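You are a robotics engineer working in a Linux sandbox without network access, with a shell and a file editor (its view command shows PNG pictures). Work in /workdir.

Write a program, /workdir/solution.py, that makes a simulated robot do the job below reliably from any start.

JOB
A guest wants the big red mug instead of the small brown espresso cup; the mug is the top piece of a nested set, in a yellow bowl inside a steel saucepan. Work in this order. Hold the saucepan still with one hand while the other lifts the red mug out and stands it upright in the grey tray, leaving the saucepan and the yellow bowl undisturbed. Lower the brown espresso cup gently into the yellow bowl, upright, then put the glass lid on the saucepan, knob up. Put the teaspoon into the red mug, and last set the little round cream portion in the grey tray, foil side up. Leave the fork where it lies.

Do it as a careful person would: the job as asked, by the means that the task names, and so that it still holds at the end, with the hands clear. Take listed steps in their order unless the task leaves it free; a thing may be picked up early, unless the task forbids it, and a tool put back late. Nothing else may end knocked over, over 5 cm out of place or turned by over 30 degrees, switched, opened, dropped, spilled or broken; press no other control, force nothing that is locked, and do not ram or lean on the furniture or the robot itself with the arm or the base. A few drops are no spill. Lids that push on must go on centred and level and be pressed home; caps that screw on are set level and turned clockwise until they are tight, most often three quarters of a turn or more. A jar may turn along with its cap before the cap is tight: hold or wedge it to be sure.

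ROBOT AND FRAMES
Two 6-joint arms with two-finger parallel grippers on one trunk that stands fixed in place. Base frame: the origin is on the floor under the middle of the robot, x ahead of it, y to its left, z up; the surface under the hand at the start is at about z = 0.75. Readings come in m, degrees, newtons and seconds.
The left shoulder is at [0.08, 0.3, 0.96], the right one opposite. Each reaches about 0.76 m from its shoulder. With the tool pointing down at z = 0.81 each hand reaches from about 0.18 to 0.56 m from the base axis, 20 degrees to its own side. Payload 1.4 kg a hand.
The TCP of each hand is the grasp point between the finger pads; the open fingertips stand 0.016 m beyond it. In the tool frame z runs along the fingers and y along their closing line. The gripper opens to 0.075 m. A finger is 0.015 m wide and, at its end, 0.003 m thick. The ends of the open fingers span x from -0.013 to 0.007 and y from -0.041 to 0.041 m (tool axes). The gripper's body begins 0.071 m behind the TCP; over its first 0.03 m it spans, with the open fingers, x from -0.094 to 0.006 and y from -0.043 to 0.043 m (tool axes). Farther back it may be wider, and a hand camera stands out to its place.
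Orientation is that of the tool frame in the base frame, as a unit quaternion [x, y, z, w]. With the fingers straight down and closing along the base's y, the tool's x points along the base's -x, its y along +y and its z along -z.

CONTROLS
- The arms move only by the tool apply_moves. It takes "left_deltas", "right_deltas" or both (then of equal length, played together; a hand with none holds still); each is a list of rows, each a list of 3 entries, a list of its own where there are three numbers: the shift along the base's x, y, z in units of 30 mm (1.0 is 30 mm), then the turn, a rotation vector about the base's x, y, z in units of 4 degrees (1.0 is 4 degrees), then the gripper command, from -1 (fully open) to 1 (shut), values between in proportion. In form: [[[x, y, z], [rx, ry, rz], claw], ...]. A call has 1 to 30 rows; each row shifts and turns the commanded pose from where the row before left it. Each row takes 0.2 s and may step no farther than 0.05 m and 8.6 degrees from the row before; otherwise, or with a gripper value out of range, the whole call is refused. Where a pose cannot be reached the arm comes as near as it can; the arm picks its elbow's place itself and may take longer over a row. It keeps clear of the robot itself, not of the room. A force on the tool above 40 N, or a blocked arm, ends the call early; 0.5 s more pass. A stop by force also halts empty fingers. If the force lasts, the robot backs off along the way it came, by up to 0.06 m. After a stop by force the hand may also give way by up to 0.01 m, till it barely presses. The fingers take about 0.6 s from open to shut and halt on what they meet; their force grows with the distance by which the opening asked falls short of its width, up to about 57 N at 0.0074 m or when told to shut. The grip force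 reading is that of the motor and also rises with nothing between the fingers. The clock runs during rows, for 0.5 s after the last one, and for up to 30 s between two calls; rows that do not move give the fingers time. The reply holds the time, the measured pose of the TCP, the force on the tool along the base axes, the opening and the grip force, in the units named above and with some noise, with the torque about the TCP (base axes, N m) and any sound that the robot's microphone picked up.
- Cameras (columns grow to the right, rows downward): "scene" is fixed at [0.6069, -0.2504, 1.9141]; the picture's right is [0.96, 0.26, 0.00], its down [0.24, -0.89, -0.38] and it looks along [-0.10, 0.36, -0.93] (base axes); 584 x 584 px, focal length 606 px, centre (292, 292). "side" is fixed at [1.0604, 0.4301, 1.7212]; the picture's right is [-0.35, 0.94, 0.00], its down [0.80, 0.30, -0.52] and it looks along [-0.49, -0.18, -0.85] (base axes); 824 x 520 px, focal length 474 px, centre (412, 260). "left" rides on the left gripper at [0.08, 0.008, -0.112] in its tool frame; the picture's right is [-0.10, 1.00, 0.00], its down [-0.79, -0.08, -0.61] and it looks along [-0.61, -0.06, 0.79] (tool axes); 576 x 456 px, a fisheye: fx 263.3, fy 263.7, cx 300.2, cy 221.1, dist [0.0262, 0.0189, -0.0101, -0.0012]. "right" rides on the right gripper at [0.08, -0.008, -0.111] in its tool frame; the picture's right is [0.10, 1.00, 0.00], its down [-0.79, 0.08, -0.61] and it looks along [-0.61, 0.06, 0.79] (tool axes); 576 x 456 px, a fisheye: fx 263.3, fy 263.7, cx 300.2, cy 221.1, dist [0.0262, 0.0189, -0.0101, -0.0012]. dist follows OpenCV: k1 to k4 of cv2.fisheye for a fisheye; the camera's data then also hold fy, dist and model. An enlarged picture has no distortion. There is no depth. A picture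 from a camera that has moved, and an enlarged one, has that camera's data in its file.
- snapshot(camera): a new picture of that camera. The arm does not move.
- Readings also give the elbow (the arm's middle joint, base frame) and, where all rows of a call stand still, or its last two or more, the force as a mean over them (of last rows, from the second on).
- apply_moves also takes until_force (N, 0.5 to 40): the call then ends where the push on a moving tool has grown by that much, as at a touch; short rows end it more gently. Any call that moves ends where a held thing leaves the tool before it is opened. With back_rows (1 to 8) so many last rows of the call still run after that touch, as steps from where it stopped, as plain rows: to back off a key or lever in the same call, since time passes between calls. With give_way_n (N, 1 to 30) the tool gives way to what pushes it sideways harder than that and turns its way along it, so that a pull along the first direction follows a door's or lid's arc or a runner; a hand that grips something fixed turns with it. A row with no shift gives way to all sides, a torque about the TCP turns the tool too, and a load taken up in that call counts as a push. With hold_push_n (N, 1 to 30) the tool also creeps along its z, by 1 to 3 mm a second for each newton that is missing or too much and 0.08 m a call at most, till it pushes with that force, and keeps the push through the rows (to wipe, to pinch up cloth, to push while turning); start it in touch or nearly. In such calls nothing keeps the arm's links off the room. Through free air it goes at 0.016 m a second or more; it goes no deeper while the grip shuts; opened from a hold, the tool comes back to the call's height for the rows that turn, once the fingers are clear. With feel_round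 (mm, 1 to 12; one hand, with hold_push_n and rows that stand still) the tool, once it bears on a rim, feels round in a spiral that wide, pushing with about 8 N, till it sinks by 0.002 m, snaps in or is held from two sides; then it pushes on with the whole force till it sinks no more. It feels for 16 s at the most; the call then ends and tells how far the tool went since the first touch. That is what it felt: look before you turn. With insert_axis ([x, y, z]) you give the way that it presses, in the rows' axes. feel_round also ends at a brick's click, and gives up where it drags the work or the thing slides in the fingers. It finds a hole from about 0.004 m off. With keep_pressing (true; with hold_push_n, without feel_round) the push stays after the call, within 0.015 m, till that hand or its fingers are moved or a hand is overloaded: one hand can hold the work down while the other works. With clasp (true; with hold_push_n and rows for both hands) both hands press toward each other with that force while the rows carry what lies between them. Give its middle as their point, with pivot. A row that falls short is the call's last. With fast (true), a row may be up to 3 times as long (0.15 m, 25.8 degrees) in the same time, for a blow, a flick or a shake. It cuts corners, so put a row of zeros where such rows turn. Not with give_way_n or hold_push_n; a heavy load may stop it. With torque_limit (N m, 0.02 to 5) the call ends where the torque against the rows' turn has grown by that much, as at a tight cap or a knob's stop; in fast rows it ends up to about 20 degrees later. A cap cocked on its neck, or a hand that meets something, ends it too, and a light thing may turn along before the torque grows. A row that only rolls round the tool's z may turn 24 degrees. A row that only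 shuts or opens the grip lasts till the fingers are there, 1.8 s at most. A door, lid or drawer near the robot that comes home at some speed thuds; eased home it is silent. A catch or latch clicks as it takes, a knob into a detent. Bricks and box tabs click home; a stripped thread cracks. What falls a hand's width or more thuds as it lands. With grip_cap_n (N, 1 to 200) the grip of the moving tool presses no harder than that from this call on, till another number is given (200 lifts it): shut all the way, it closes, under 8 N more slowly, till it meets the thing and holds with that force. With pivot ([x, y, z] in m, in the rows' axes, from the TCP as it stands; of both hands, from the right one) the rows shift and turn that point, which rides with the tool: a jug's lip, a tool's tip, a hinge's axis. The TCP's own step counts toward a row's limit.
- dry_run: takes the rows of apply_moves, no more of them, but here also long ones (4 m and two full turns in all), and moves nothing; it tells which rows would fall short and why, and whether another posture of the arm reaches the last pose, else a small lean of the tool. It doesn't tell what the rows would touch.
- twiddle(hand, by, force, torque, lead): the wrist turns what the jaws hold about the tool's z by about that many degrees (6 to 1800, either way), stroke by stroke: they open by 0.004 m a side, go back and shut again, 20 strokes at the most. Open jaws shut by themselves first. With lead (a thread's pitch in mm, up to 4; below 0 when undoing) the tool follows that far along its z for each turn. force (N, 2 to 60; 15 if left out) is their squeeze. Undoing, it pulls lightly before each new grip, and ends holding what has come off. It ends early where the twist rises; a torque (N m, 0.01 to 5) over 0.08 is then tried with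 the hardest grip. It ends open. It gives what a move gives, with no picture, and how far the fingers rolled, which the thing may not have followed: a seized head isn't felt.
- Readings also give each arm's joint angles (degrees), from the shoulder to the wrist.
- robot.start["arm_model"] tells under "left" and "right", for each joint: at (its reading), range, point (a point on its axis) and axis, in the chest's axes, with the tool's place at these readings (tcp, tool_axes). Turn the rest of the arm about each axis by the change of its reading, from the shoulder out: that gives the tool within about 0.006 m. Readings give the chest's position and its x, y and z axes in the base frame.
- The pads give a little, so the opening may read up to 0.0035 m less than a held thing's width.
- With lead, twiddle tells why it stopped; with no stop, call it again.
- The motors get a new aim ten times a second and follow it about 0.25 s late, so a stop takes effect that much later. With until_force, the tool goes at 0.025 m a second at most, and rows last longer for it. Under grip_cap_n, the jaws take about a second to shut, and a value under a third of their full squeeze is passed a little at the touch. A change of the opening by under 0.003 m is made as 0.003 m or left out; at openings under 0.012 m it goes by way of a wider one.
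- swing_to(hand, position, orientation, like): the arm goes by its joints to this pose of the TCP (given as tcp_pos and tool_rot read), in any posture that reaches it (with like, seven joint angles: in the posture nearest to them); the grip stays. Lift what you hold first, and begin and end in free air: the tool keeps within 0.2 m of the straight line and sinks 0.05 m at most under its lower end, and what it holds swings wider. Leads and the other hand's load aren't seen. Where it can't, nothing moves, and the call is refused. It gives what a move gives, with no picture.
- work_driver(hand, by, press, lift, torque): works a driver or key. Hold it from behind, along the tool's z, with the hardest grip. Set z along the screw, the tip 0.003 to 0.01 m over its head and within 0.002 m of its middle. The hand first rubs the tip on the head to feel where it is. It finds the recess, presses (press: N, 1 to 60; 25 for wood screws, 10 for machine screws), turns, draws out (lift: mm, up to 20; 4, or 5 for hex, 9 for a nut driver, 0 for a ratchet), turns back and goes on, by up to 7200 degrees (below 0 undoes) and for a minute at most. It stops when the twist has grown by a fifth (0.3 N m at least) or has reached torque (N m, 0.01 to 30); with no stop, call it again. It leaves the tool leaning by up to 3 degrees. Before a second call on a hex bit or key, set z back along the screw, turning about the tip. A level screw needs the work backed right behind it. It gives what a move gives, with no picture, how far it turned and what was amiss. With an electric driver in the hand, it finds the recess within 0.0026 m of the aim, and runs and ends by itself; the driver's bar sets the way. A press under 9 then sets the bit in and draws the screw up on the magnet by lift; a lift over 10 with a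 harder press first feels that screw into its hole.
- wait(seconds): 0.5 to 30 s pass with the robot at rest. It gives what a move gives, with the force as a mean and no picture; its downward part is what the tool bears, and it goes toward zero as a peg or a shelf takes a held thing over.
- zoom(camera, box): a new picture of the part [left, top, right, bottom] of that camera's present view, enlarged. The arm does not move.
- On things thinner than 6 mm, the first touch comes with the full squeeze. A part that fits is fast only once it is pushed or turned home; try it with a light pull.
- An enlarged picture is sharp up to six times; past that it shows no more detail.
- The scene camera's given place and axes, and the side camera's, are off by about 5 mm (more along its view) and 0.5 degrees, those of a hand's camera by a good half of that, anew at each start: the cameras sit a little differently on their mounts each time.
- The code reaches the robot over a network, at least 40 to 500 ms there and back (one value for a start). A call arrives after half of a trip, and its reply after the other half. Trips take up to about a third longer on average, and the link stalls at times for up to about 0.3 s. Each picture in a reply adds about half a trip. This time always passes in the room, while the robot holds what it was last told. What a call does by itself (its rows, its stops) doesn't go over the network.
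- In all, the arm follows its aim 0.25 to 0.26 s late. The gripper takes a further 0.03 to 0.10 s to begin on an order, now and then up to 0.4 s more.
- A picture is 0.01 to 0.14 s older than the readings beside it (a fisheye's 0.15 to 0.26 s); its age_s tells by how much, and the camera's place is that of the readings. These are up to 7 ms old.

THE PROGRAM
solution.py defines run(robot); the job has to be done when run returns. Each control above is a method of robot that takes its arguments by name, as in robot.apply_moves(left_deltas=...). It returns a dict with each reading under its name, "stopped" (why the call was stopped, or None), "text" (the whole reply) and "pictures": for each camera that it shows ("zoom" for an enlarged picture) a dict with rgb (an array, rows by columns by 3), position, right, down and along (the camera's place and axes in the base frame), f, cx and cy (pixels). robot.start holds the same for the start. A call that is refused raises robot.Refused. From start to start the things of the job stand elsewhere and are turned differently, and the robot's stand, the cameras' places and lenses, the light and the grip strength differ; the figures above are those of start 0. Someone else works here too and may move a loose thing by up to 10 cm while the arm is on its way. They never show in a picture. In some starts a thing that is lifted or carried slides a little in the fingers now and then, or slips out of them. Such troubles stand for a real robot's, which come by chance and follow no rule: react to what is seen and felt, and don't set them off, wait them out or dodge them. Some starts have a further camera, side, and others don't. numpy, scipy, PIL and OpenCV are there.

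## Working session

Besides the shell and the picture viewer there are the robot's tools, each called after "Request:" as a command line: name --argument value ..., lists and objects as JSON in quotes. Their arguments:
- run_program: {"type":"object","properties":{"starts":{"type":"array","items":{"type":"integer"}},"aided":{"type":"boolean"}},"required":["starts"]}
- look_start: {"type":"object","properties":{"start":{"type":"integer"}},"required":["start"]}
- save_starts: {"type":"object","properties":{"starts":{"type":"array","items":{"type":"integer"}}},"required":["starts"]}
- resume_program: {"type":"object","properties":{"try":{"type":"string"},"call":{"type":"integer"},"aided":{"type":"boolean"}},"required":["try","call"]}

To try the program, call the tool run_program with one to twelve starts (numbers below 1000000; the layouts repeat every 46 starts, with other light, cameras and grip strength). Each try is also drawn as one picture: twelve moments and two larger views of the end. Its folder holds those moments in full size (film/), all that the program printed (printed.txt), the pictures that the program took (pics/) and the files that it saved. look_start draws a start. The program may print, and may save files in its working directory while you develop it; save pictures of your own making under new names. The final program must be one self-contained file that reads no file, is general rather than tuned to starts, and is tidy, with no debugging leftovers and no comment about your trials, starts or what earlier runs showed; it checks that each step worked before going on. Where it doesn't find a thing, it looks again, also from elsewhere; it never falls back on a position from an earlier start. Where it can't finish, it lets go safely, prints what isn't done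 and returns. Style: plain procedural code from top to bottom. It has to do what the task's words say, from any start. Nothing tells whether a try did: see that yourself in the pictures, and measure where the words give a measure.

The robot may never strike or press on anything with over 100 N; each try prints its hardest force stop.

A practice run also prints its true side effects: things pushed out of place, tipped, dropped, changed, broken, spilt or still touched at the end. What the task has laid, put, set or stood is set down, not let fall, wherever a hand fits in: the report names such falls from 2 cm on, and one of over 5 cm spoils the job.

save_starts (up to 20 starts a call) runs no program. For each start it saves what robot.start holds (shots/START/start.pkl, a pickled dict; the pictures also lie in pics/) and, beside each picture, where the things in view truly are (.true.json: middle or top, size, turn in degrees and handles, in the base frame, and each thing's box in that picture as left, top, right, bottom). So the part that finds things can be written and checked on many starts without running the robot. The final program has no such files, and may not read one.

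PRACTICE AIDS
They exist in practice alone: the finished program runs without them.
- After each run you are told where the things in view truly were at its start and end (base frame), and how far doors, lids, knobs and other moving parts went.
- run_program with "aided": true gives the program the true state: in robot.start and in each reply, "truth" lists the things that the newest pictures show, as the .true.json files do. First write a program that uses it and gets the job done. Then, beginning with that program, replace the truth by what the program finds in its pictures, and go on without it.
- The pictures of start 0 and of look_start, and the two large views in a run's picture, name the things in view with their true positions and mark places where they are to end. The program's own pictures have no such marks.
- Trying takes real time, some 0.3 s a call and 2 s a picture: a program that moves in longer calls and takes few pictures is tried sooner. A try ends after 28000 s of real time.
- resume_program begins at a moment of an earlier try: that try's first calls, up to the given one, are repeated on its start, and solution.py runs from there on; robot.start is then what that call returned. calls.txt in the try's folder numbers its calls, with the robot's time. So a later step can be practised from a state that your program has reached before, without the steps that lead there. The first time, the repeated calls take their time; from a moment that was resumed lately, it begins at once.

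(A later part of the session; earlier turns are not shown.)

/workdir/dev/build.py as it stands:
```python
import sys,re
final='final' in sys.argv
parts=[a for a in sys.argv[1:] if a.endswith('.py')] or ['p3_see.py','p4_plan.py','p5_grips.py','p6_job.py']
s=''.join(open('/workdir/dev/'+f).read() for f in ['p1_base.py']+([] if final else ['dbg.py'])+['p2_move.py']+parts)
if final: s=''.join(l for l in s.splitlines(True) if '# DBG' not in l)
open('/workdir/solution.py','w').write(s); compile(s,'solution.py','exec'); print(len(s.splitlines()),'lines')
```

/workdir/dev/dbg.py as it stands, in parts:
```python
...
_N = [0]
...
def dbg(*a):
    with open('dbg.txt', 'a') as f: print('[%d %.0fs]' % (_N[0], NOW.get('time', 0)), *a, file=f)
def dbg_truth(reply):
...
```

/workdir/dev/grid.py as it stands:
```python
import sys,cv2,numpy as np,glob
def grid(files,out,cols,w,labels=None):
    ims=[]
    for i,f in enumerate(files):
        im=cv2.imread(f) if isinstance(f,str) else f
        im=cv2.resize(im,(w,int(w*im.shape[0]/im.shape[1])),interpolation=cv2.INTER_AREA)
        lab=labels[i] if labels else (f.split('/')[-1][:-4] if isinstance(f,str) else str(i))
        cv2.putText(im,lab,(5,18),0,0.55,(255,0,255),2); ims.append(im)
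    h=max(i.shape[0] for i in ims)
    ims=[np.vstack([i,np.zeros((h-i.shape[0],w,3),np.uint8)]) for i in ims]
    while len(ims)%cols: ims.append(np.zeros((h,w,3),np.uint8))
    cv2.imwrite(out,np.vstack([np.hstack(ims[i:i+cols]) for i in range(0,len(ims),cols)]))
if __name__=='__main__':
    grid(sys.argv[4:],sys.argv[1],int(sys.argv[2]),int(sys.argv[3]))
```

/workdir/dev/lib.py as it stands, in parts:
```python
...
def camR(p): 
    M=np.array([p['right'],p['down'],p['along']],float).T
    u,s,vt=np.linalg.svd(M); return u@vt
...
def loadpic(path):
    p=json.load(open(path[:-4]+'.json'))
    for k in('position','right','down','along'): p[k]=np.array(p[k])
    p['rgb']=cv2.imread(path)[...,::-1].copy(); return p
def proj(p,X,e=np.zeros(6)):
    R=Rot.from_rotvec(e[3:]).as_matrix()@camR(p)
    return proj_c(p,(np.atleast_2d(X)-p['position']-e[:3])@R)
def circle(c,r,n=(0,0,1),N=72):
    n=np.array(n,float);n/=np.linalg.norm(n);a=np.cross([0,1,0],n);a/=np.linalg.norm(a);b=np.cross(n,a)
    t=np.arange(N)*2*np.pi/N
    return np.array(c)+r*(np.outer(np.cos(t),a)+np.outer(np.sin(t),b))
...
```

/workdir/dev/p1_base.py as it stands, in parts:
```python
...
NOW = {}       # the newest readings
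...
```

Request:
run_program --starts '[0,8]' --aided true

```text
start 0: the program ran to its end; ended at 90 s after 52 calls; force stops 0; side effects: none; picture: runs/011_start0/film.png
truly, at the start (base frame, m): saucepan middle [0.467, 0.13, 0.799], turned 180.0 degrees; red mug middle [0.526, 0.13, 0.823], turned -180.0 degrees; spoon tray middle [0.478, -0.097, 0.764], turned -98.0 degrees; yellow bowl middle [0.544, 0.13, 0.785], turned -180.0 degrees; espresso cup middle [0.487, 0.373, 0.78], turned 75.0 degrees; saucepan lid middle [0.793, 0.309, 0.779], turned 56.0 degrees; teaspoon middle [0.237, 0.425, 0.755], turned -89.0 degrees; cream portion middle [0.263, -0.12, 0.759], turned -172.0 degrees; fork middle [0.75, -0.15, 0.756], turned -180.0 degrees
truly, at the end (base frame, m): saucepan middle [0.467, 0.13, 0.799], turned 180.0 degrees; red mug middle [0.526, 0.13, 0.823], turned -180.0 degrees; spoon tray middle [0.478, -0.097, 0.764], turned -98.0 degrees; yellow bowl middle [0.544, 0.13, 0.785], turned -180.0 degrees; espresso cup middle [0.487, 0.373, 0.78], turned 75.0 degrees; saucepan lid middle [0.793, 0.309, 0.779], turned 56.0 degrees; teaspoon middle [0.237, 0.425, 0.755], turned -89.0 degrees; cream portion middle [0.263, -0.12, 0.759], turned -172.0 degrees; fork middle [0.75, -0.15, 0.756], turned -180.0 degrees
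.   1.2 -1. ] [0.2 0.2 0. ] bias [-1. -1.  2.] F [-0.2, 0.1, 1.7] 
[19 28s] jaws left 0.075 0.075 0.0
[19 28s] travel left height 0.887 space 0.028
[20 32s]  drive l 17 at [0.476 0.336 0.897] miss [1.6 0.9 0.2] [-0.  -0.5  0.6] bias [-0. -0.  1.] F [-5.0, 0.3, -0.9] 
[22 35s]  drive l 8 at [0.483 0.351 0.846] miss [-2.  -0.5 -2. ] [-0.2  0.2 -0.1] bias [1. 1. 1.] F [-0.5, -0.2, 1.3] 
[23 36s]  drive l 2 at [0.481 0.351 0.844] miss [-0.5 -0.7  0.2] [ 0.3  0.2 -0.3] bias [-1.  0. -1.] F [3.8, -0.7, -0.2] 
[25 36s] jaws left 0.075 0.075 0.0
[25 36s] travel left height 0.859 space 0.033
[26 41s]  drive l 21 at [0.72  0.308 0.866] miss [ 1.6 -0.2  2.5] [-0.1 -0.2 -0.1] bias [-1. -0. -1.] F [-10.9, -0.6, 2.0] 
[28 43s]  drive l 7 at [0.757 0.308 0.837] miss [ 0.8 -0.1 -0.9] [-0.2  0.3 -0. ] bias [ 0. -1.  2.] F [-14.9, 0.3, 2.3] 
[30 44s] jaws left 0.03 0.0303 0.1
[30 44s] travel left height 0.852 space 0.038
[32 52s]  drive l 34 at [0.237 0.469 0.873] miss [-1.3  1.1 -1. ] [0.1 0.1 0.4] bias [ 1. -1.  1.] F [2.9, 2.1, 0.2] 
[34 55s]  drive l 8 at [0.235 0.47  0.815] miss [ 0.9 -0.4  1.1] [ 0.2 -0.5 -0.1] bias [-0.  0. -0.] F [1.3, 1.2, 0.0] 
[35 55s] travel left height 0.815 space 0.035
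[36 59s]  drive l 18 at [0.091 0.659 0.98 ] miss [-1.2  0.5 -0.2] [0.2 0.6 0.1] bias [1. 0. 1.] F [1.3, 0.9, -1.4] 
[37 60s] jaws right 0.03 0.0294 0.0
[37 60s] travel right height 0.944 space 0.062
[39 71s]  drive r 51 at [0.523 0.068 0.946] miss [-2.3  1.6 -1.6] [ 0.7  0.3 -0.3] bias [ 2. -1.  2.] F [-5.1, -5.0, -0.4] 
[40 72s]  drive r 2 at [0.519 0.072 0.944] miss [ 1.6 -2.   0.2] [-0.1 -0.3 -0.3] bias [-0.  1.  1.] F [3.7, 3.1, -0.9] 
[42 74s]  drive r 7 at [0.545 0.084 0.901] miss [0.6 4.  2.1] [ 0.6 -0.5  0.3] bias [ 1. -1.  1.] F [-5.1, -4.1, 0.1] 
[43 76s]  drive r 3 at [0.545 0.09  0.904] miss [ 0.3 -1.9 -0.2] [-0.4  0.1 -0.3] bias [2. 3. 3.] F [-6.5, -6.8, -1.0] 
[45 77s] jaws right 0.06 0.0594 0.1
[45 77s] travel right height 0.917 space 0.032
[46 82s]  drive r 21 at [ 0.259 -0.134  0.92 ] miss [-2.9 -2.3 -3.3] [-0.5  1.   0.4] bias [2. 1. 3.] F [0.0, -1.0, -1.2] 
[47 83s]  drive r 5 at [ 0.256 -0.138  0.871] miss [0.5 1.7 0.8] [ 0.4 -0.6 -0.1] bias [-1. -2. -1.] F [-0.9, 0.0, 1.8] 
[49 85s]  drive r 8 at [ 0.258 -0.13   0.817] miss [ 0.8 -0.   0.2] [0.3 0.1 0. ] bias [-0.  0.  0.] F [0.0, -1.5, 1.9] 
[50 85s] travel right height 0.847 space 0.029
[51 90s]  drive r 18 at [ 0.476 -0.098  0.908] miss [1.9 0.9 2.1] [-0.1 -0.6 -0.4] bias [1. 0. 0.] F [-4.2, -1.7, -0.2]

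start 8: the program ran to its end; ended at 105 s after 54 calls; force stops 0; side effects: none; picture: runs/011_start8/film.png
truly, at the start (base frame, m): saucepan middle [0.417, 0.18, 0.799], turned 180.0 degrees; red mug middle [0.476, 0.18, 0.823], turned -180.0 degrees; spoon tray middle [0.458, -0.211, 0.764], turned -178.0 degrees; yellow bowl middle [0.494, 0.18, 0.785], turned -180.0 degrees; espresso cup middle [0.46, 0.436, 0.78], turned 145.0 degrees; saucepan lid middle [0.767, 0.43, 0.779], turned -12.0 degrees; teaspoon middle [0.243, 0.515, 0.755], turned 16.0 degrees; cream portion middle [0.377, -0.011, 0.759], turned 9.0 degrees; fork middle [0.7, -0.1, 0.756], turned -180.0 degrees
truly, at the end (base frame, m): saucepan middle [0.417, 0.18, 0.799], turned 180.0 degrees; red mug middle [0.476, 0.18, 0.823], turned -180.0 degrees; spoon tray middle [0.458, -0.211, 0.764], turned -178.0 degrees; yellow bowl middle [0.494, 0.18, 0.785], turned -180.0 degrees; espresso cup middle [0.46, 0.436, 0.78], turned 145.0 degrees; saucepan lid middle [0.767, 0.43, 0.779], turned -12.0 degrees; teaspoon middle [0.24, 0.447, 0.755], turned 16.0 degrees; cream portion middle [0.377, -0.011, 0.759], turned 9.0 degrees; fork middle [0.7, -0.1, 0.756], turned -180.0 degrees
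F [-2.6, -3.0, 0.6] 
[22 42s]  drive l 8 at [0.461 0.434 0.844] miss [ 0.2 -1.4 -0.1] [-0.1  0.2  0.2] bias [0. 1. 1.] F [0.7, 1.5, 1.5] 
[24 43s] jaws left 0.075 0.0749 0.2
[24 43s] travel left height 0.859 space 0.035
[25 47s]  drive l 17 at [0.703 0.421 0.865] miss [1.5 0.2 1.8] [ 0.1 -0.3  0.3] bias [ 0. -0.  1.] F [-7.9, -0.6, 0.9] 
[27 50s]  drive l 7 at [0.741 0.427 0.837] miss [-2.  -0.7 -3.2] [-0.2  0.4  0.1] bias [ 2. -0.  3.] F [-7.1, -2.2, 2.1] 
[28 51s]  drive l 2 at [0.74  0.426 0.835] miss [-0.5 -0.1 -1.1] [ 0.   0.3 -0.3] bias [-0. -1. -0.] F [13.2, 3.3, -2.5] 
[30 53s] jaws left 0.03 0.0308 0.1
[30 53s] travel left height 0.849 space 0.034
[32 61s]  drive l 33 at [0.194 0.5   0.869] miss [0.1 0.8 2.8] [-0.1 -0.1 -0.6] bias [-1. -1. -1.] F [2.6, 2.2, 0.0] 
[34 64s]  drive l 8 at [0.194 0.502 0.818] miss [ 0.5 -0.7 -1.4] [0.3 0.  0.3] bias [-1.  0.  1.] F [0.3, 0.0, 0.4] 
[35 64s] travel left height 0.818 space 0.033
[36 69s]  drive l 16 at [0.089 0.661 0.982] miss [ 0.8 -0.6 -1.6] [-0.6 -0.1  0.2] bias [-0. -1. -0.] F [1.3, 3.6, 0.1] 
[37 70s] jaws right 0.03 0.0304 0.0
[37 70s] travel right height 0.945 space 0.063
[39 82s]  drive r 53 at [0.484 0.118 0.947] miss [-2.9 -0.1 -1.6] [0.2 0.3 0.1] bias [ 0. -0.  0.] F [0.0, -0.2, 2.0] 
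[40 84s]  drive r 2 at [0.48  0.118 0.941] miss [1.3 0.7 4.5] [ 0.3 -0.7 -0. ] bias [-3. -1. -1.] F [7.4, 7.3, 0.6] 
[41 85s]  drive r 3 at [0.48  0.118 0.945] miss [ 1.  -0.1  0.6] [ 0.   0.  -0.2] bias [-1.  0.  3.] F [0.9, 0.1, -1.9] 
[43 88s]  drive r 7 at [0.501 0.138 0.906] miss [ 1.6  2.5 -1.4] [ 0.  -0.1  0.2] bias [-0. -0.  4.] F [-6.4, -4.8, -0.5] 
[44 89s]  drive r 2 at [0.504 0.141 0.905] miss [-0.7 -1.1 -0.6] [-0.3  0.3 -0.1] bias [1. 2. 3.] F [-8.1, -7.8, -1.1] 
[46 91s] jaws right 0.06 0.0604 0.1
[46 91s] travel right height 0.917 space 0.032
[47 94s]  drive r 14 at [ 0.363 -0.02   0.917] miss [-0.  -2.2 -0.7] [-0.  -0.2 -0.1] bias [1. 1. 2.] F [2.5, 2.9, -0.6] 
[48 96s]  drive r 5 at [ 0.363 -0.022  0.873] miss [-0.2  0.  -1. ] [-0.1  0.4 -0. ] bias [ 1. -1.  1.] F [-0.7, -1.3, 1.9] 
[50 99s]  drive r 8 at [ 0.369 -0.019  0.819] miss [-0.4  1.  -2. ] [ 0.  -0.1  0.1] bias [ 1. -1.  0.] F [0.2, -0.1, 1.0] 
[51 100s]  drive r 2 at [ 0.368 -0.018  0.816] miss [0.5 0.  1.7] [ 0.2 -0.2 -0. ] bias [ 0.  0. -2.] F [-0.6, -0.1, 1.1] 
[52 100s] travel right height 0.816 space 0.035
[53 104s]  drive r 15 at [ 0.459 -0.211  0.909] miss [-1.2 -0.3  0.7] [-0.2 -0.   0.1] bias [ 1.  0. -0.] F [3.6, 1.5, 1.1]
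```

```bash
cd /workdir; python3 - <<'E'
s=open('dev/dbg.py').read()
s=s.replace("""    print('[%d %.0fs]' % (_N[0], NOW.get('time', 0)), *a)""","""    with open('dbg.txt', 'a') as f: print('[%d %.0fs]' % (_N[0], NOW.get('time', 0)), *a, file=f)""")
open('dev/dbg.py','w').write(s)
E
python3 dev/build.py p4_plan.py p5_grips.py x_dry.py; ls runs/011_start8 runs/011_start8/pics | head -60 | tr '\n' ' '; python3 dev/grid.py dev/g1.png 4 480 $(ls runs/011_start8/pics/*.png | tail -n +5)
```

```text
526 lines
runs/011_start8: calls.txt film film.png log.pkl pics printed.txt solution.py  runs/011_start8/pics: 000_left.json 000_left.png 000_right.json 000_right.png 000_scene.json 000_scene.png 000_side.json 000_side.png 007_scene.json 007_scene.png 008_side.json 008_side.png 009_zoom.json 009_zoom.png 010_zoom.json 010_zoom.png 011_zoom.json 011_zoom.png 012_zoom.json 012_zoom.png 013_zoom.json 013_zoom.png 014_zoom.json 014_zoom.png 019_left.json 019_left.png 021_left.json 021_left.png 025_left.json 025_left.png 028_left.json 028_left.png 032_left.json 032_left.png 035_left.json 035_left.png 041_left.json 041_left.png 043_left.json 043_left.png 053_right.json 053_right.png 057_right.json 057_right.png 062_right.json 062_right.png 066_right.json 066_right.png 068_right.json 068_right.png 
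```

View /workdir/dev/g1.png

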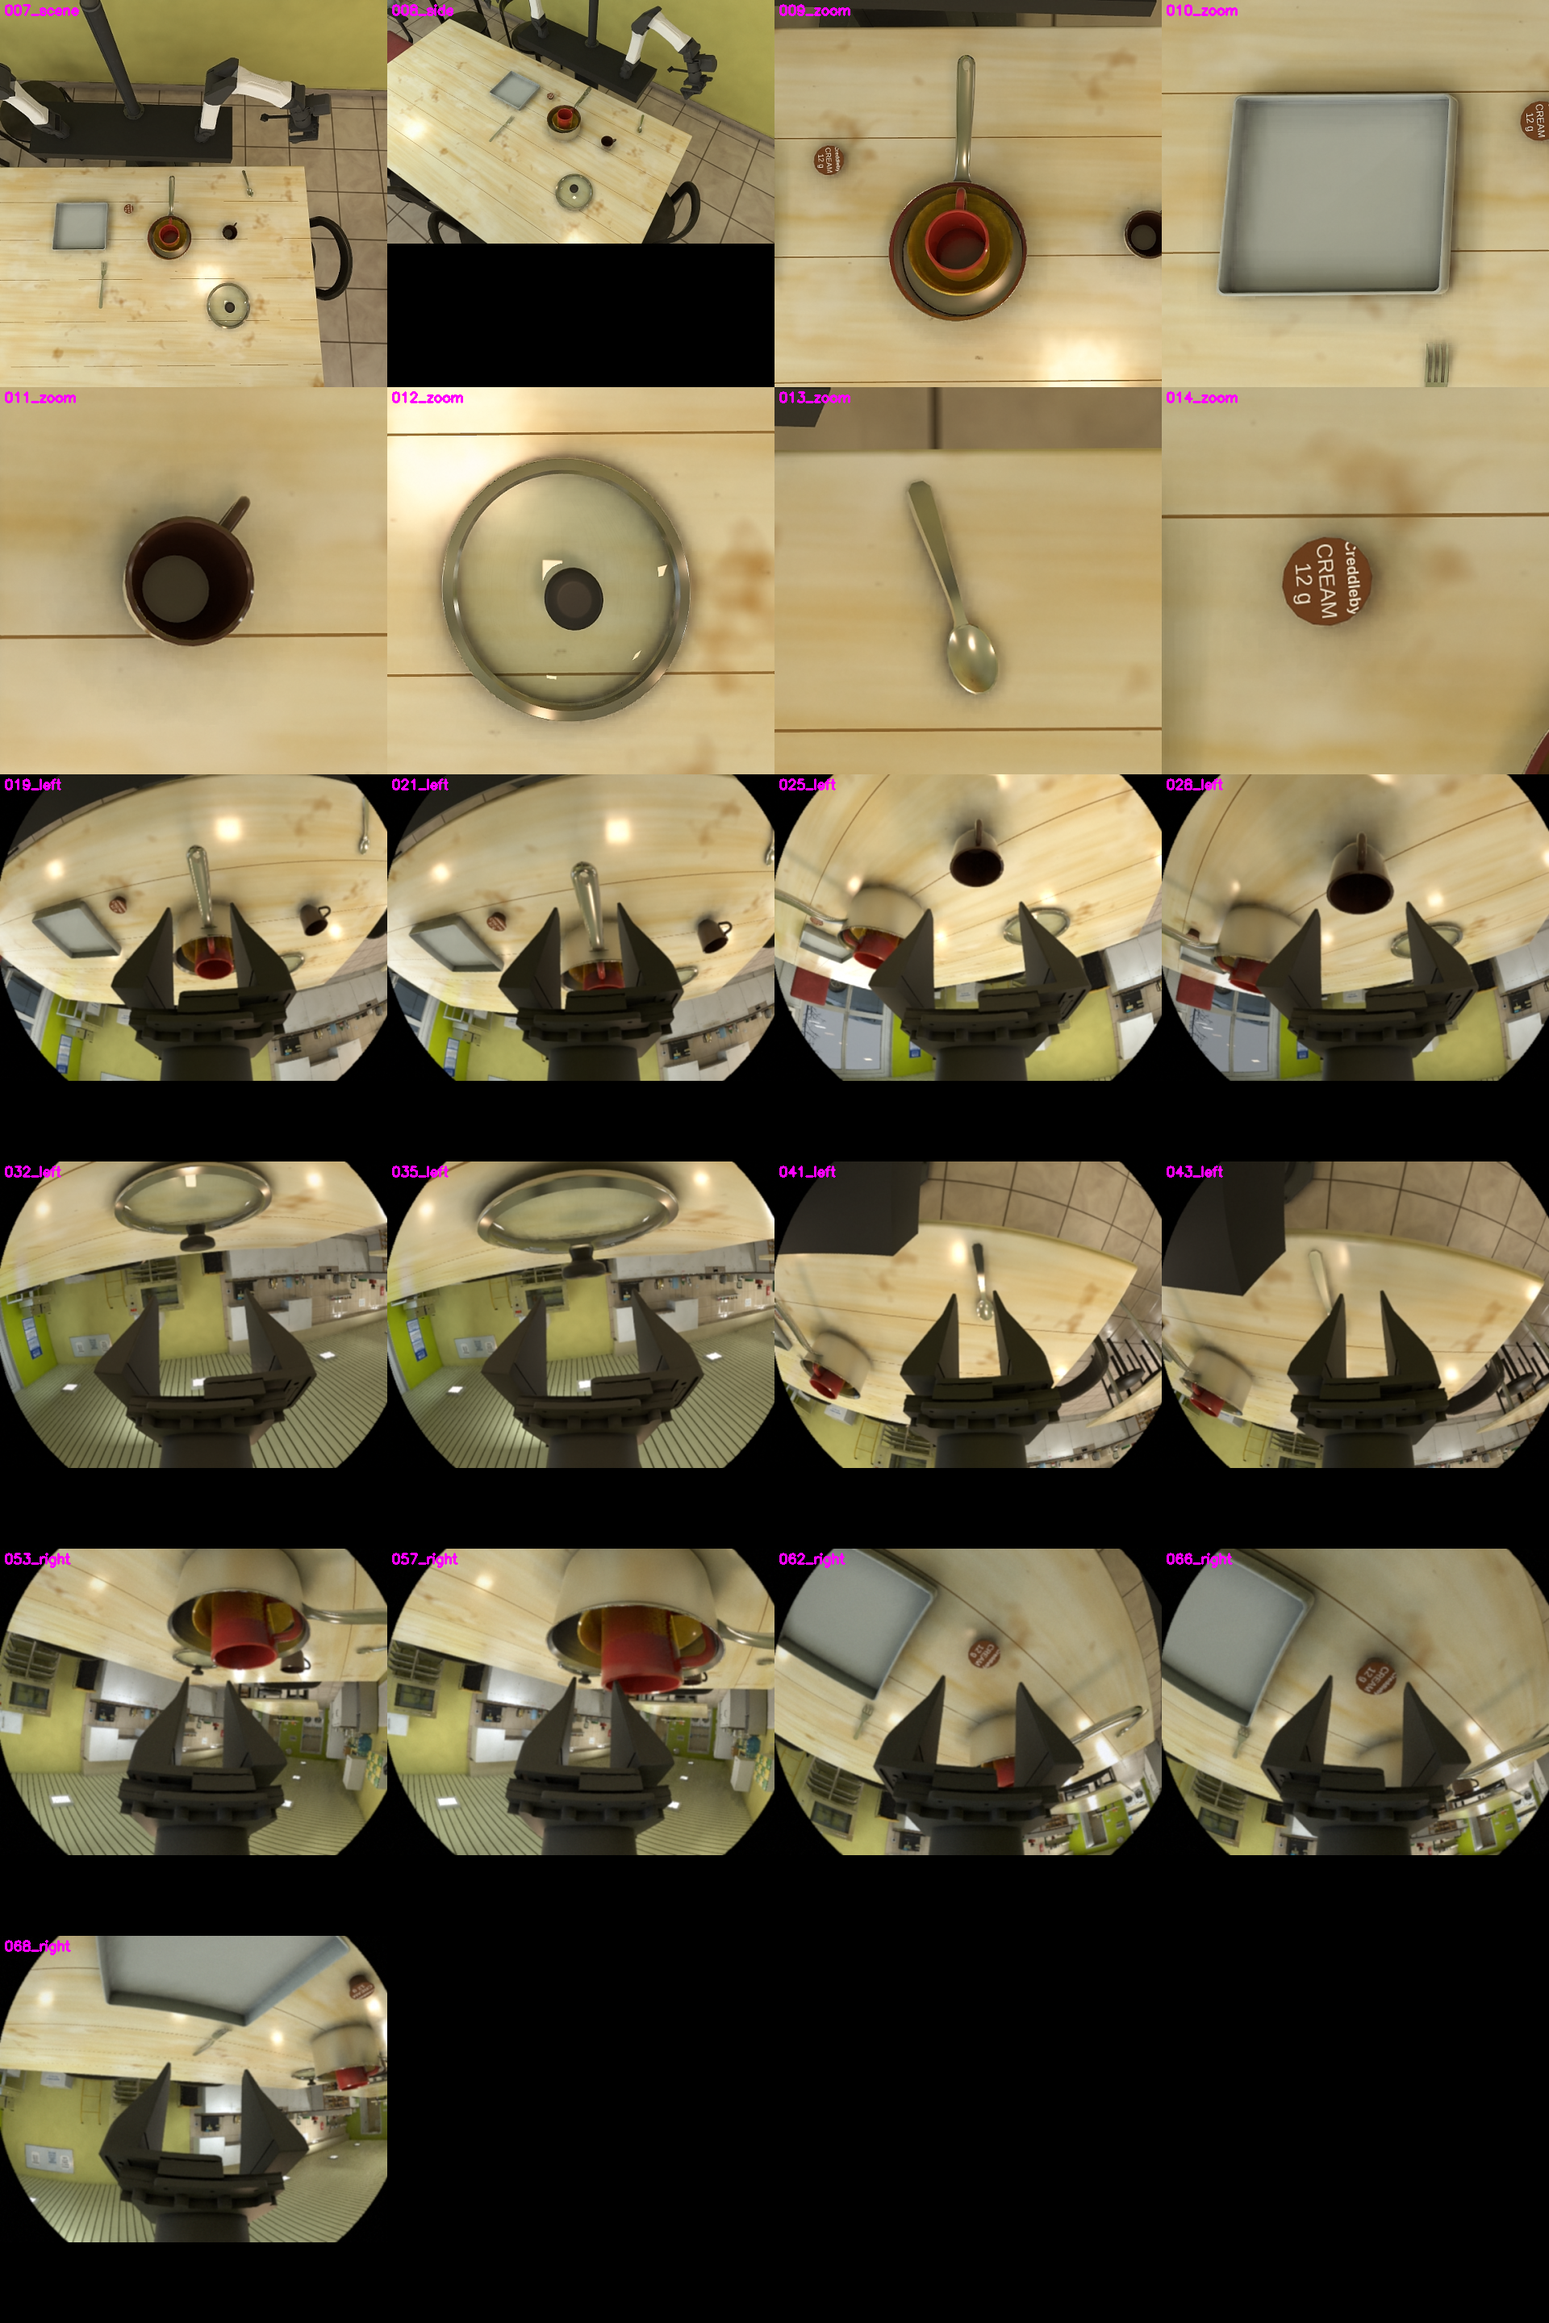

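Request:
run_program --starts '[1,17,20,26,33,42]' --aided true

```text
start 1: the program ran to its end; ended at 92 s after 54 calls; force stops 0; side effects: none; picture: runs/012_start1/film.png
truly, at the start (base frame, m): saucepan middle [0.517, 0.18, 0.799], turned 180.0 degrees; red mug middle [0.576, 0.18, 0.823], turned -180.0 degrees; spoon tray middle [0.465, -0.161, 0.764], turned 52.0 degrees; yellow bowl middle [0.594, 0.18, 0.785], turned -180.0 degrees; espresso cup middle [0.501, 0.39, 0.78], turned 77.0 degrees; saucepan lid middle [0.77, 0.391, 0.779], turned 178.0 degrees; teaspoon middle [0.304, 0.36, 0.755], turned -103.0 degrees; cream portion middle [0.465, 0.051, 0.759], turned 158.0 degrees; fork middle [0.8, -0.1, 0.756], turned -180.0 degrees
truly, at the end (base frame, m): saucepan middle [0.517, 0.18, 0.799], turned 180.0 degrees; red mug middle [0.576, 0.18, 0.823], turned -180.0 degrees; spoon tray middle [0.465, -0.161, 0.764], turned 52.0 degrees; yellow bowl middle [0.594, 0.18, 0.785], turned -180.0 degrees; espresso cup middle [0.405, 0.383, 0.78], turned 75.0 degrees; saucepan lid middle [0.77, 0.391, 0.779], turned 178.0 degrees; teaspoon middle [0.304, 0.36, 0.755], turned -103.0 degrees; cream portion middle [0.465, 0.051, 0.759], turned 158.0 degrees; fork middle [0.8, -0.1, 0.756], turned -180.0 degrees

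start 17: the program ran to its end; ended at 120 s after 56 calls; force stops 0; side effects: none; picture: runs/012_start17/film.png
truly, at the start (base frame, m): saucepan middle [0.467, 0.18, 0.799], turned 180.0 degrees; red mug middle [0.526, 0.18, 0.823], turned -180.0 degrees; spoon tray middle [0.457, -0.162, 0.764], turned -88.0 degrees; yellow bowl middle [0.544, 0.18, 0.785], turned -180.0 degrees; espresso cup middle [0.525, 0.474, 0.78], turned -162.0 degrees; saucepan lid middle [0.715, 0.424, 0.779], turned 106.0 degrees; teaspoon middle [0.259, 0.386, 0.754], turned -9.0 degrees; cream portion middle [0.464, 0.015, 0.759], turned 61.0 degrees; fork middle [0.75, -0.1, 0.756], turned -180.0 degrees
truly, at the end (base frame, m): saucepan middle [0.467, 0.18, 0.799], turned 180.0 degrees; red mug middle [0.529, 0.19, 0.823], turned -176.0 degrees; spoon tray middle [0.457, -0.162, 0.764], turned -88.0 degrees; yellow bowl middle [0.545, 0.184, 0.785], turned -176.0 degrees; espresso cup middle [0.584, 0.534, 0.78], turned -162.0 degrees; saucepan lid middle [0.715, 0.424, 0.779], turned 106.0 degrees; teaspoon middle [0.259, 0.386, 0.754], turned -9.0 degrees; cream portion middle [0.464, 0.015, 0.759], turned 61.0 degrees; fork middle [0.75, -0.1, 0.756], turned -180.0 degrees

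start 20: the program ran to its end; ended at 103 s after 60 calls; force stops 0; side effects: none; picture: runs/012_start20/film.png
truly, at the start (base frame, m): saucepan middle [0.367, 0.23, 0.799], turned 180.0 degrees; red mug middle [0.426, 0.23, 0.823], turned -180.0 degrees; spoon tray middle [0.326, -0.146, 0.764], turned -149.0 degrees; yellow bowl middle [0.444, 0.23, 0.785], turned -180.0 degrees; espresso cup middle [0.345, 0.508, 0.78], turned -180.0 degrees; saucepan lid middle [0.764, 0.471, 0.779], turned 16.0 degrees; teaspoon middle [0.211, 0.589, 0.755], turned -82.0 degrees; cream portion middle [0.343, 0.064, 0.759], turned -19.0 degrees; fork middle [0.65, -0.05, 0.756], turned -180.0 degrees
truly, at the end (base frame, m): saucepan middle [0.367, 0.23, 0.799], turned 180.0 degrees; red mug middle [0.426, 0.231, 0.823], turned -180.0 degrees; spoon tray middle [0.326, -0.146, 0.764], turned -149.0 degrees; yellow bowl middle [0.444, 0.231, 0.785], turned -180.0 degrees; espresso cup middle [0.345, 0.508, 0.78], turned -180.0 degrees; saucepan lid middle [0.764, 0.471, 0.779], turned 16.0 degrees; teaspoon middle [0.211, 0.589, 0.755], turned -82.0 degrees; cream portion middle [0.343, 0.064, 0.759], turned -19.0 degrees; fork middle [0.65, -0.05, 0.756], turned -180.0 degrees

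start 26: the program ran to its end; ended at 135 s after 58 calls; force stops 0; side effects: none; picture: runs/012_start26/film.png
truly, at the start (base frame, m): saucepan middle [0.517, 0.13, 0.799], turned 180.0 degrees; red mug middle [0.576, 0.13, 0.823], turned -180.0 degrees; spoon tray middle [0.557, -0.152, 0.764], turned 90.0 degrees; yellow bowl middle [0.594, 0.13, 0.785], turned -180.0 degrees; espresso cup middle [0.602, 0.354, 0.78], turned 131.0 degrees; saucepan lid middle [0.797, 0.366, 0.779], turned 112.0 degrees; teaspoon middle [0.38, 0.452, 0.755], turned -44.0 degrees; cream portion middle [0.4, -0.096, 0.759], turned 71.0 degrees; fork middle [0.8, -0.15, 0.756], turned -180.0 degrees
truly, at the end (base frame, m): saucepan middle [0.517, 0.13, 0.799], turned 180.0 degrees; red mug middle [0.576, 0.13, 0.823], turned -180.0 degrees; spoon tray middle [0.557, -0.152, 0.764], turned 90.0 degrees; yellow bowl middle [0.594, 0.13, 0.785], turned -180.0 degrees; espresso cup middle [0.643, 0.35, 0.773], turned 91.0 degrees; saucepan lid middle [0.797, 0.366, 0.779], turned 112.0 degrees; teaspoon middle [0.38, 0.452, 0.755], turned -44.0 degrees; cream portion middle [0.4, -0.096, 0.759], turned 71.0 degrees; fork middle [0.8, -0.15, 0.756], turned -180.0 degrees

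start 33: the program ran to its end; ended at 107 s after 55 calls; force stops 0; side effects: none; picture: runs/012_start33/film.png
truly, at the start (base frame, m): saucepan middle [0.417, 0.18, 0.799], turned 180.0 degrees; red mug middle [0.476, 0.18, 0.823], turned -180.0 degrees; spoon tray middle [0.406, -0.131, 0.764], turned -120.0 degrees; yellow bowl middle [0.494, 0.18, 0.785], turned -180.0 degrees; espresso cup middle [0.438, 0.435, 0.78], turned 143.0 degrees; saucepan lid middle [0.782, 0.412, 0.779], turned 100.0 degrees; teaspoon middle [0.228, 0.396, 0.755], turned 40.0 degrees; cream portion middle [0.211, -0.053, 0.759], turned 6.0 degrees; fork middle [0.7, -0.1, 0.756], turned -180.0 degrees
truly, at the end (base frame, m): saucepan middle [0.417, 0.18, 0.799], turned 180.0 degrees; red mug middle [0.476, 0.18, 0.823], turned -180.0 degrees; spoon tray middle [0.406, -0.131, 0.764], turned -120.0 degrees; yellow bowl middle [0.494, 0.18, 0.785], turned -180.0 degrees; espresso cup middle [0.438, 0.435, 0.78], turned 143.0 degrees; saucepan lid middle [0.782, 0.412, 0.779], turned 100.0 degrees; teaspoon middle [0.228, 0.396, 0.755], turned 40.0 degrees; cream portion middle [0.211, -0.053, 0.759], turned 6.0 degrees; fork middle [0.7, -0.1, 0.756], turned -180.0 degrees

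start 42: the program ran to its end; ended at 100 s after 56 calls; force stops 0; side effects: none; picture: runs/012_start42/film.png
truly, at the start (base frame, m): saucepan middle [0.467, 0.13, 0.799], turned 180.0 degrees; red mug middle [0.526, 0.13, 0.823], turned -180.0 degrees; spoon tray middle [0.441, -0.269, 0.764], turned 120.0 degrees; yellow bowl middle [0.544, 0.13, 0.785], turned -180.0 degrees; espresso cup middle [0.572, 0.427, 0.78], turned -18.0 degrees; saucepan lid middle [0.8, 0.371, 0.779], turned -137.0 degrees; teaspoon middle [0.368, 0.399, 0.755], turned -50.0 degrees; cream portion middle [0.249, 0.053, 0.759], turned -60.0 degrees; fork middle [0.75, -0.15, 0.756], turned -180.0 degrees
truly, at the end (base frame, m): saucepan middle [0.467, 0.13, 0.799], turned 180.0 degrees; red mug middle [0.526, 0.13, 0.823], turned -180.0 degrees; spoon tray middle [0.441, -0.269, 0.764], turned 120.0 degrees; yellow bowl middle [0.544, 0.13, 0.785], turned -180.0 degrees; espresso cup middle [0.572, 0.427, 0.78], turned -18.0 degrees; saucepan lid middle [0.8, 0.371, 0.779], turned -137.0 degrees; teaspoon middle [0.368, 0.399, 0.755], turned -50.0 degrees; cream portion middle [0.249, 0.053, 0.759], turned -60.0 degrees; fork middle [0.75, -0.15, 0.756], turned -180.0 degrees
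```

```bash
cd /workdir; cat > dev/logs.py <<'E'
import pickle,glob,numpy as np
def load(d): return pickle.load(open(d+'/log.pkl','rb'))
E
python3 - <<'E'
import sys;sys.path.insert(0,'dev')
from logs import *;from grid import grid
ims=[];lab=[]
for d in('runs/012_start26','runs/012_start17','runs/012_start20'):
    for e in load(d):
        if e['kind']=='look' and e['name'] in('cup','mug') : ims.append(e['pic']['rgb'][:300,:,::-1].copy());lab.append(d[-2:]+e['name']);print(d,e['name'],e['truth'][e['name']][:3,3].round(3),e['NOW'][e['hand']+'_tcp_pos'])
grid(ims,'dev/g1.png',4,400,lab)
E
grep -n "MOVED\|!!" runs/012*/dbg.txt | cut -c1-250; sed -n 8,24p runs/012_start26/dbg.txt
```

```text
runs/012_start26 cup [0.611 0.344 0.75 ] [0.5847, 0.3587, 0.894]
runs/012_start26 cup [0.611 0.344 0.75 ] [0.5981, 0.3516, 0.8432]
runs/012_start26 mug [0.601 0.13  0.778] [0.5642, 0.064, 0.9324]
runs/012_start26 mug [0.601 0.13  0.778] [0.594, 0.0865, 0.9011]
runs/012_start17 cup [0.537 0.478 0.75 ] [0.514, 0.4707, 0.8961]
runs/012_start17 cup [0.596 0.538 0.75 ] [0.5278, 0.4749, 0.8459]
runs/012_start17 mug [0.551 0.18  0.778] [0.5084, 0.1205, 0.9378]
runs/012_start17 mug [0.552 0.186 0.778] [0.5378, 0.1366, 0.8997]
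runs/012_start20 cup [0.358 0.508 0.75 ] [0.3356, 0.5064, 0.8953]
runs/012_start20 cup [0.358 0.508 0.75 ] [0.3483, 0.5078, 0.8439]
runs/012_start20 mug [0.451 0.23  0.778] [0.4224, 0.1697, 0.9422]
runs/012_start20 mug [0.451 0.231 0.778] [0.4452, 0.189, 0.9037]
[17 38s]  drive l 8 at [0.367 0.129 0.889] miss [ 0.3  1.5 -2.4] [0.1 0.3 0.2] bias [-0. -1.  1.] F [-0.6, -0.7, 2.1] 
[18 39s]  drive l 2 at [0.367 0.13  0.885] miss [-0.3 -0.4  1.4] [-0.   0.2  0.2] bias [ 0.  0. -1.] F [0.0, -0.5, 0.5] 
[20 42s] jaws left 0.075 0.0751 0.2
[20 42s] travel left height 0.885 space 0.026
[21 46s]  drive l 19 at [0.585 0.359 0.894] miss [-0.  -0.2  0.4] [ 0.3 -0.3 -0.2] bias [-0.  0.  0.] F [-9.6, -2.8, -3.1] 
[23 50s]  drive l 8 at [0.598 0.352 0.843] miss [ 1.3 -1.3 -0. ] [ 0.  -0.3 -0. ] bias [-0. -0.  1.] F [-0.5, 0.5, 1.0] 
[25 52s] jaws left 0.075 0.0751 0.1
[25 52s] travel left height 0.888 space 0.033
[26 57s]  drive l 18 at [0.728 0.363 0.88 ] miss [0.  0.6 7.8] [ 0.  -0.6  0.1] bias [ 1. -1.  1.] F [3.2, 1.2, -0.2] 
[27 58s]  drive l 3 at [0.731 0.366 0.876] miss [ -2.6  -2.3 -11.8] [-0.1  1.4 -0.4] bias [ 1. -1.  8.] F [-0.8, 0.4, 2.6] 
[28 60s]  drive l 4 at [0.728 0.363 0.863] miss [0.3 1.  1.3] [-0.1 -0.1  0.1] bias [-1. -3. -3.] F [-0.7, -0.2, 1.6] 
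[30 64s]  drive l 7 at [0.772 0.366 0.861] miss [ -7.   -0.9 -27.8] [-0.1  2.7  0. ] bias [-1. -2. -2.] F [-11.3, 0.0, 7.9] 
[31 66s]  drive l 8 at [0.772 0.366 0.859] miss [ -6.9  -1.2 -25.9] [-0.3  2.6  0.1] bias [ -8.  -3. -30.] F [-2.0, 0.6, 11.9] 
[32 69s]  drive l 8 at [0.762 0.366 0.847] miss [  2.7  -0.9 -14.1] [-0.  -0.5 -0.1] bias [-15.  -4. -30.] F [-1.5, 0.5, 9.7] 
[33 71s]  drive l 5 at [0.753 0.364 0.806] miss [11.3  1.3 26.6] [ 0.4 -4.  -0.2] bias [-12.  -5. -30.] F [-5.3, 0.1, 2.2] 
[34 74s]  drive l 8 at [0.763 0.362 0.824] miss [1.5 2.6 8.8] [ 0.2 -0.7  0.5] bias [-1. -4. -3.] F [-9.2, -2.1, -0.1] 
[36 77s] jaws left 0.03 0.0304 0.0
```

View /workdir/dev/g1.png

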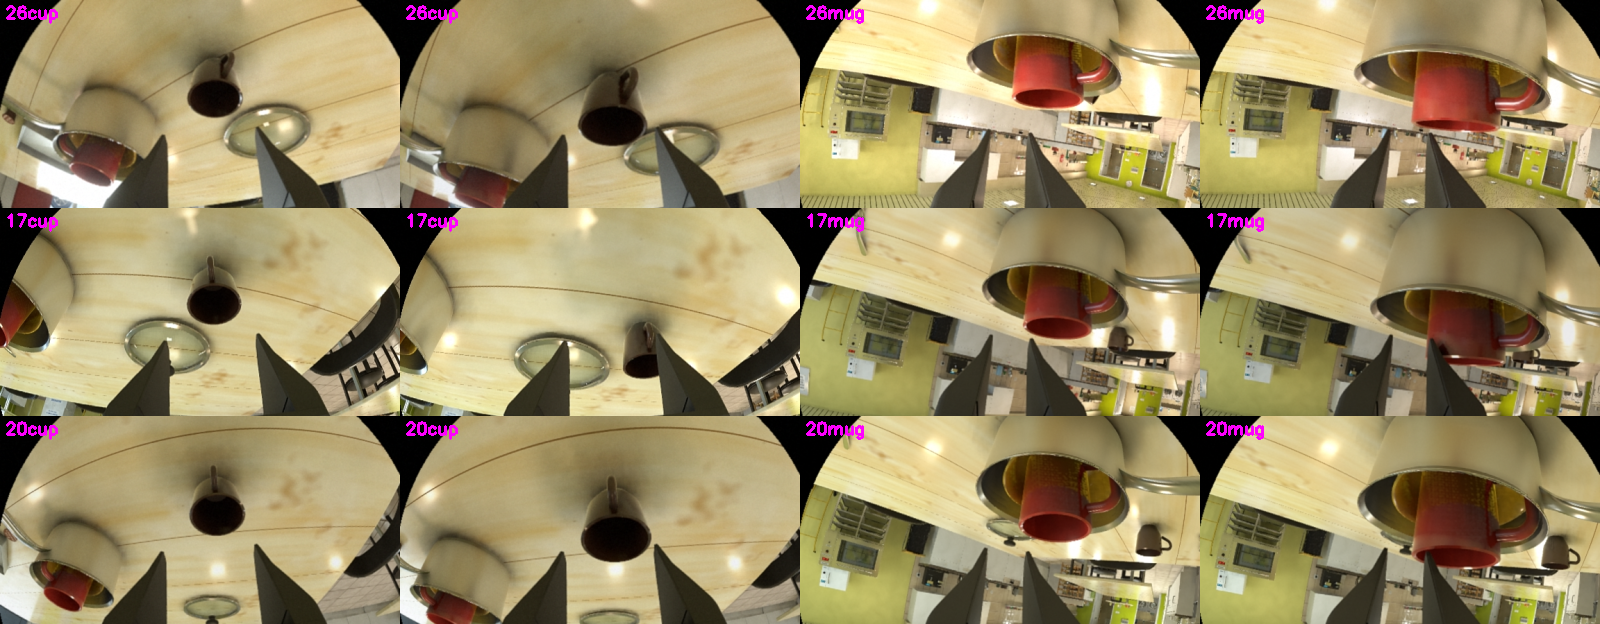

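```bash
cd /workdir; cat > /tmp/o.py <<'E'
import sys;sys.path.insert(0,'dev')
from logs import *;from grid import grid;from lib import *
def ortho(p,T,xr,yr,z,res):
    xs=np.arange(*xr,res)+res/2;ys=np.arange(*yr,res)+res/2
    X,Y=np.meshgrid(xs,ys);G=np.c_[X.ravel(),-Y.ravel(),0*X.ravel()+z]@T[:3,:3].T+T[:3,3]
    uv=(proj(p,G)-.5).reshape(*X.shape,2).astype(np.float32)
    im=cv2.remap(p['rgb'],uv[...,0],uv[...,1],cv2.INTER_CUBIC)[...,::-1].copy()
    for x in np.arange(np.ceil(xr[0]*100),xr[1]*100):
        for y in np.arange(np.ceil(yr[0]*100),yr[1]*100): cv2.circle(im,(int((x/100-xr[0])/res),int((y/100-yr[0])/res)),2 if x%5==0 and y%5==0 else 1,(255,0,0),-1)
    return im
ims=[]
for d in('runs/011_start8','runs/012_start17','runs/012_start42'):
    Z={e['name']:e for e in load(d) if e['kind']=='zoom'}
    ims.append(ortho(Z['spoon']['pic'],Z['spoon']['truth']['spoon'],(-.08,.08),(-.03,.03),.004,.0002))
    ims.append(ortho(Z['pan']['pic'],Z['pan']['truth']['pan'],(.04,.28),(-.045,.045),.09,.0003))
grid(ims,'dev/g1.png',2,800,['']*6)
# mean finger outline
import glob
for h in('left','right'):
    M=np.mean([cv2.GaussianBlur(cv2.imread(f),(0,0),.7).max(2)<95 for f in glob.glob(f'shots/*/pics/000_{h}.png')],0)
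    p=loadpic(f'shots/0/pics/000_{h}.png');np.save(f'/tmp/{h}.npy',M)
    S=pickle.load(open('shots/0/start.pkl','rb'));R=Rot.from_quat(S[h+'_tool_rot']).as_matrix();C=R.T@(p['position']-S[h+'_tcp_pos']);A=R.T@camR(p)
    def ray(u,v):
        x,y=(u-p['cx'])/p['f'],(v-p['cy'])/p['fy'];td=np.hypot(x,y);th=td
        for _ in range(8): th=td/(1+sum(k*th**(2*i+2) for i,k in enumerate(p['dist'])))
        return A@np.array([np.sin(th)*x/td,np.sin(th)*y/td,np.cos(th)])
    for sg in(-1,1):
        half=M[:,120:300] if sg<0 else M[:,300:480];u0=120 if sg<0 else 300
        top=150+np.argmax((half[150:]>.5).any(1))
        out=[]
        for v in top+np.array([0,3,10,20,30,40,55,70,85,100]):
            us=np.nonzero(half[v]>.5)[0]+u0;us=us[np.abs(us-300)>50]
            a,b=(us.max()+1,us.min()) if sg<0 else (us.min(),us.max()+1)
            r=ray(a,v+.5);pi=C+r*(sg*.0375-C[1])/r[1]
            r=ray(b,v+.5);po=C+r*(.004-C[0])/r[0]
            out.append('%d: in %s out %s'%(v,np.round(pi*1e3,1),np.round(po*1e3,1)))
        print(h,sg);print('\n'.join(out))
E
python3 /tmp/o.py
```

```text
left -1
196: in [  4.3 -37.5  13.6] out [  4.  -40.2  14.5]
199: in [  1.  -37.5  15.5] out [  4.  -41.4  11.6]
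206: in [ -4.1 -37.5  15.6] out [  4.  -78.9  10.7]
216: in [ -9.2 -37.5  12.5] out [  4.  -45.7  -4. ]
226: in [-13.  -37.5   7.6] out [  4.  -46.7 -12.3]
236: in [-17.9 -37.5   4.3] out [  4.  -50.  -19.6]
251: in [-23.1 -37.5  -3.1] out [  4.  -79.1 -28.6]
266: in [-28.  -37.5 -10.5] out [  4.  -76.2 -38.9]
281: in [-32.7 -37.5 -17.9] out [  4.  -82.4 -48.4]
296: in [-37.1 -37.5 -25.3] out [  4.  -74.6 -56.7]
left 1
185: in [ 8.  37.5  7.1] out [ 4.  41.4 13.5]
188: in [ 3.7 37.5 11.2] out [ 4.  42.9 10. ]
195: in [-0.3 37.5 10.4] out [ 4.  44.4  2.7]
205: in [-6.2 37.5  9. ] out [ 4.  45.6 -6.8]
215: in [-12.1  37.5   7.4] out [  4.   49.2 -15.6]
225: in [-14.3  37.5   1.1] out [  4.   52.  -23.6]
240: in [-21.   37.5  -4.1] out [  4.   56.3 -34.4]
255: in [-25.6  37.5 -11.5] out [  4.   59.5 -44. ]
270: in [-27.7  37.5 -20.7] out [  4.   61.3 -52.6]
285: in [-31.4  37.5 -28. ] out [  4.   61.8 -60.3]
right -1
186: in [ 12.3 -37.5   2. ] out [  4.  -43.2  15.3]
189: in [  6.7 -37.5   8.2] out [  4.  -43.6  12. ]
196: in [  1.3 -37.5   9.7] out [  4.  -45.2   4.5]
206: in [ -2.9 -37.5   6. ] out [  4.  -46.9  -5.1]
216: in [ -6.9 -37.5   2.2] out [  4.  -49.1 -13.8]
226: in [-12.6 -37.5   0.4] out [  4.  -52.6 -21.9]
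241: in [-15.5 -37.5  -8.8] out [  4.  -57.  -32.9]
256: in [-17.9 -37.5 -17.8] out [  4.  -61.2 -42.8]
271: in [-23.7 -37.5 -23.1] out [  4.  -63.1 -51.5]
286: in [-27.2 -37.5 -30.3] out [  4.  -63.7 -59.2]
right 1
196: in [ 6.8 37.5 12.7] out [ 4.  39.9 17.4]
199: in [ 2.4 37.5 16.2] out [ 4.  41.  14.4]
206: in [-2.7 37.5 16.3] out [ 4.  42.4  7.5]
216: in [-7.8 37.5 13.1] out [ 4.  44.2 -1.7]
226: in [-12.9  37.5   9.8] out [ 4.  46.5 -9.9]
236: in [-16.6  37.5   4.9] out [  4.   49.9 -17.5]
251: in [-21.8  37.5  -2.5] out [  4.   54.1 -27.9]
266: in [-29.8  37.5  -7.2] out [  4.   58.7 -37.5]
281: in [-31.5  37.5 -17.3] out [  4.   61.5 -46.4]
296: in [-36.   37.5 -24.7] out [  4.   63.3 -54.8]
```

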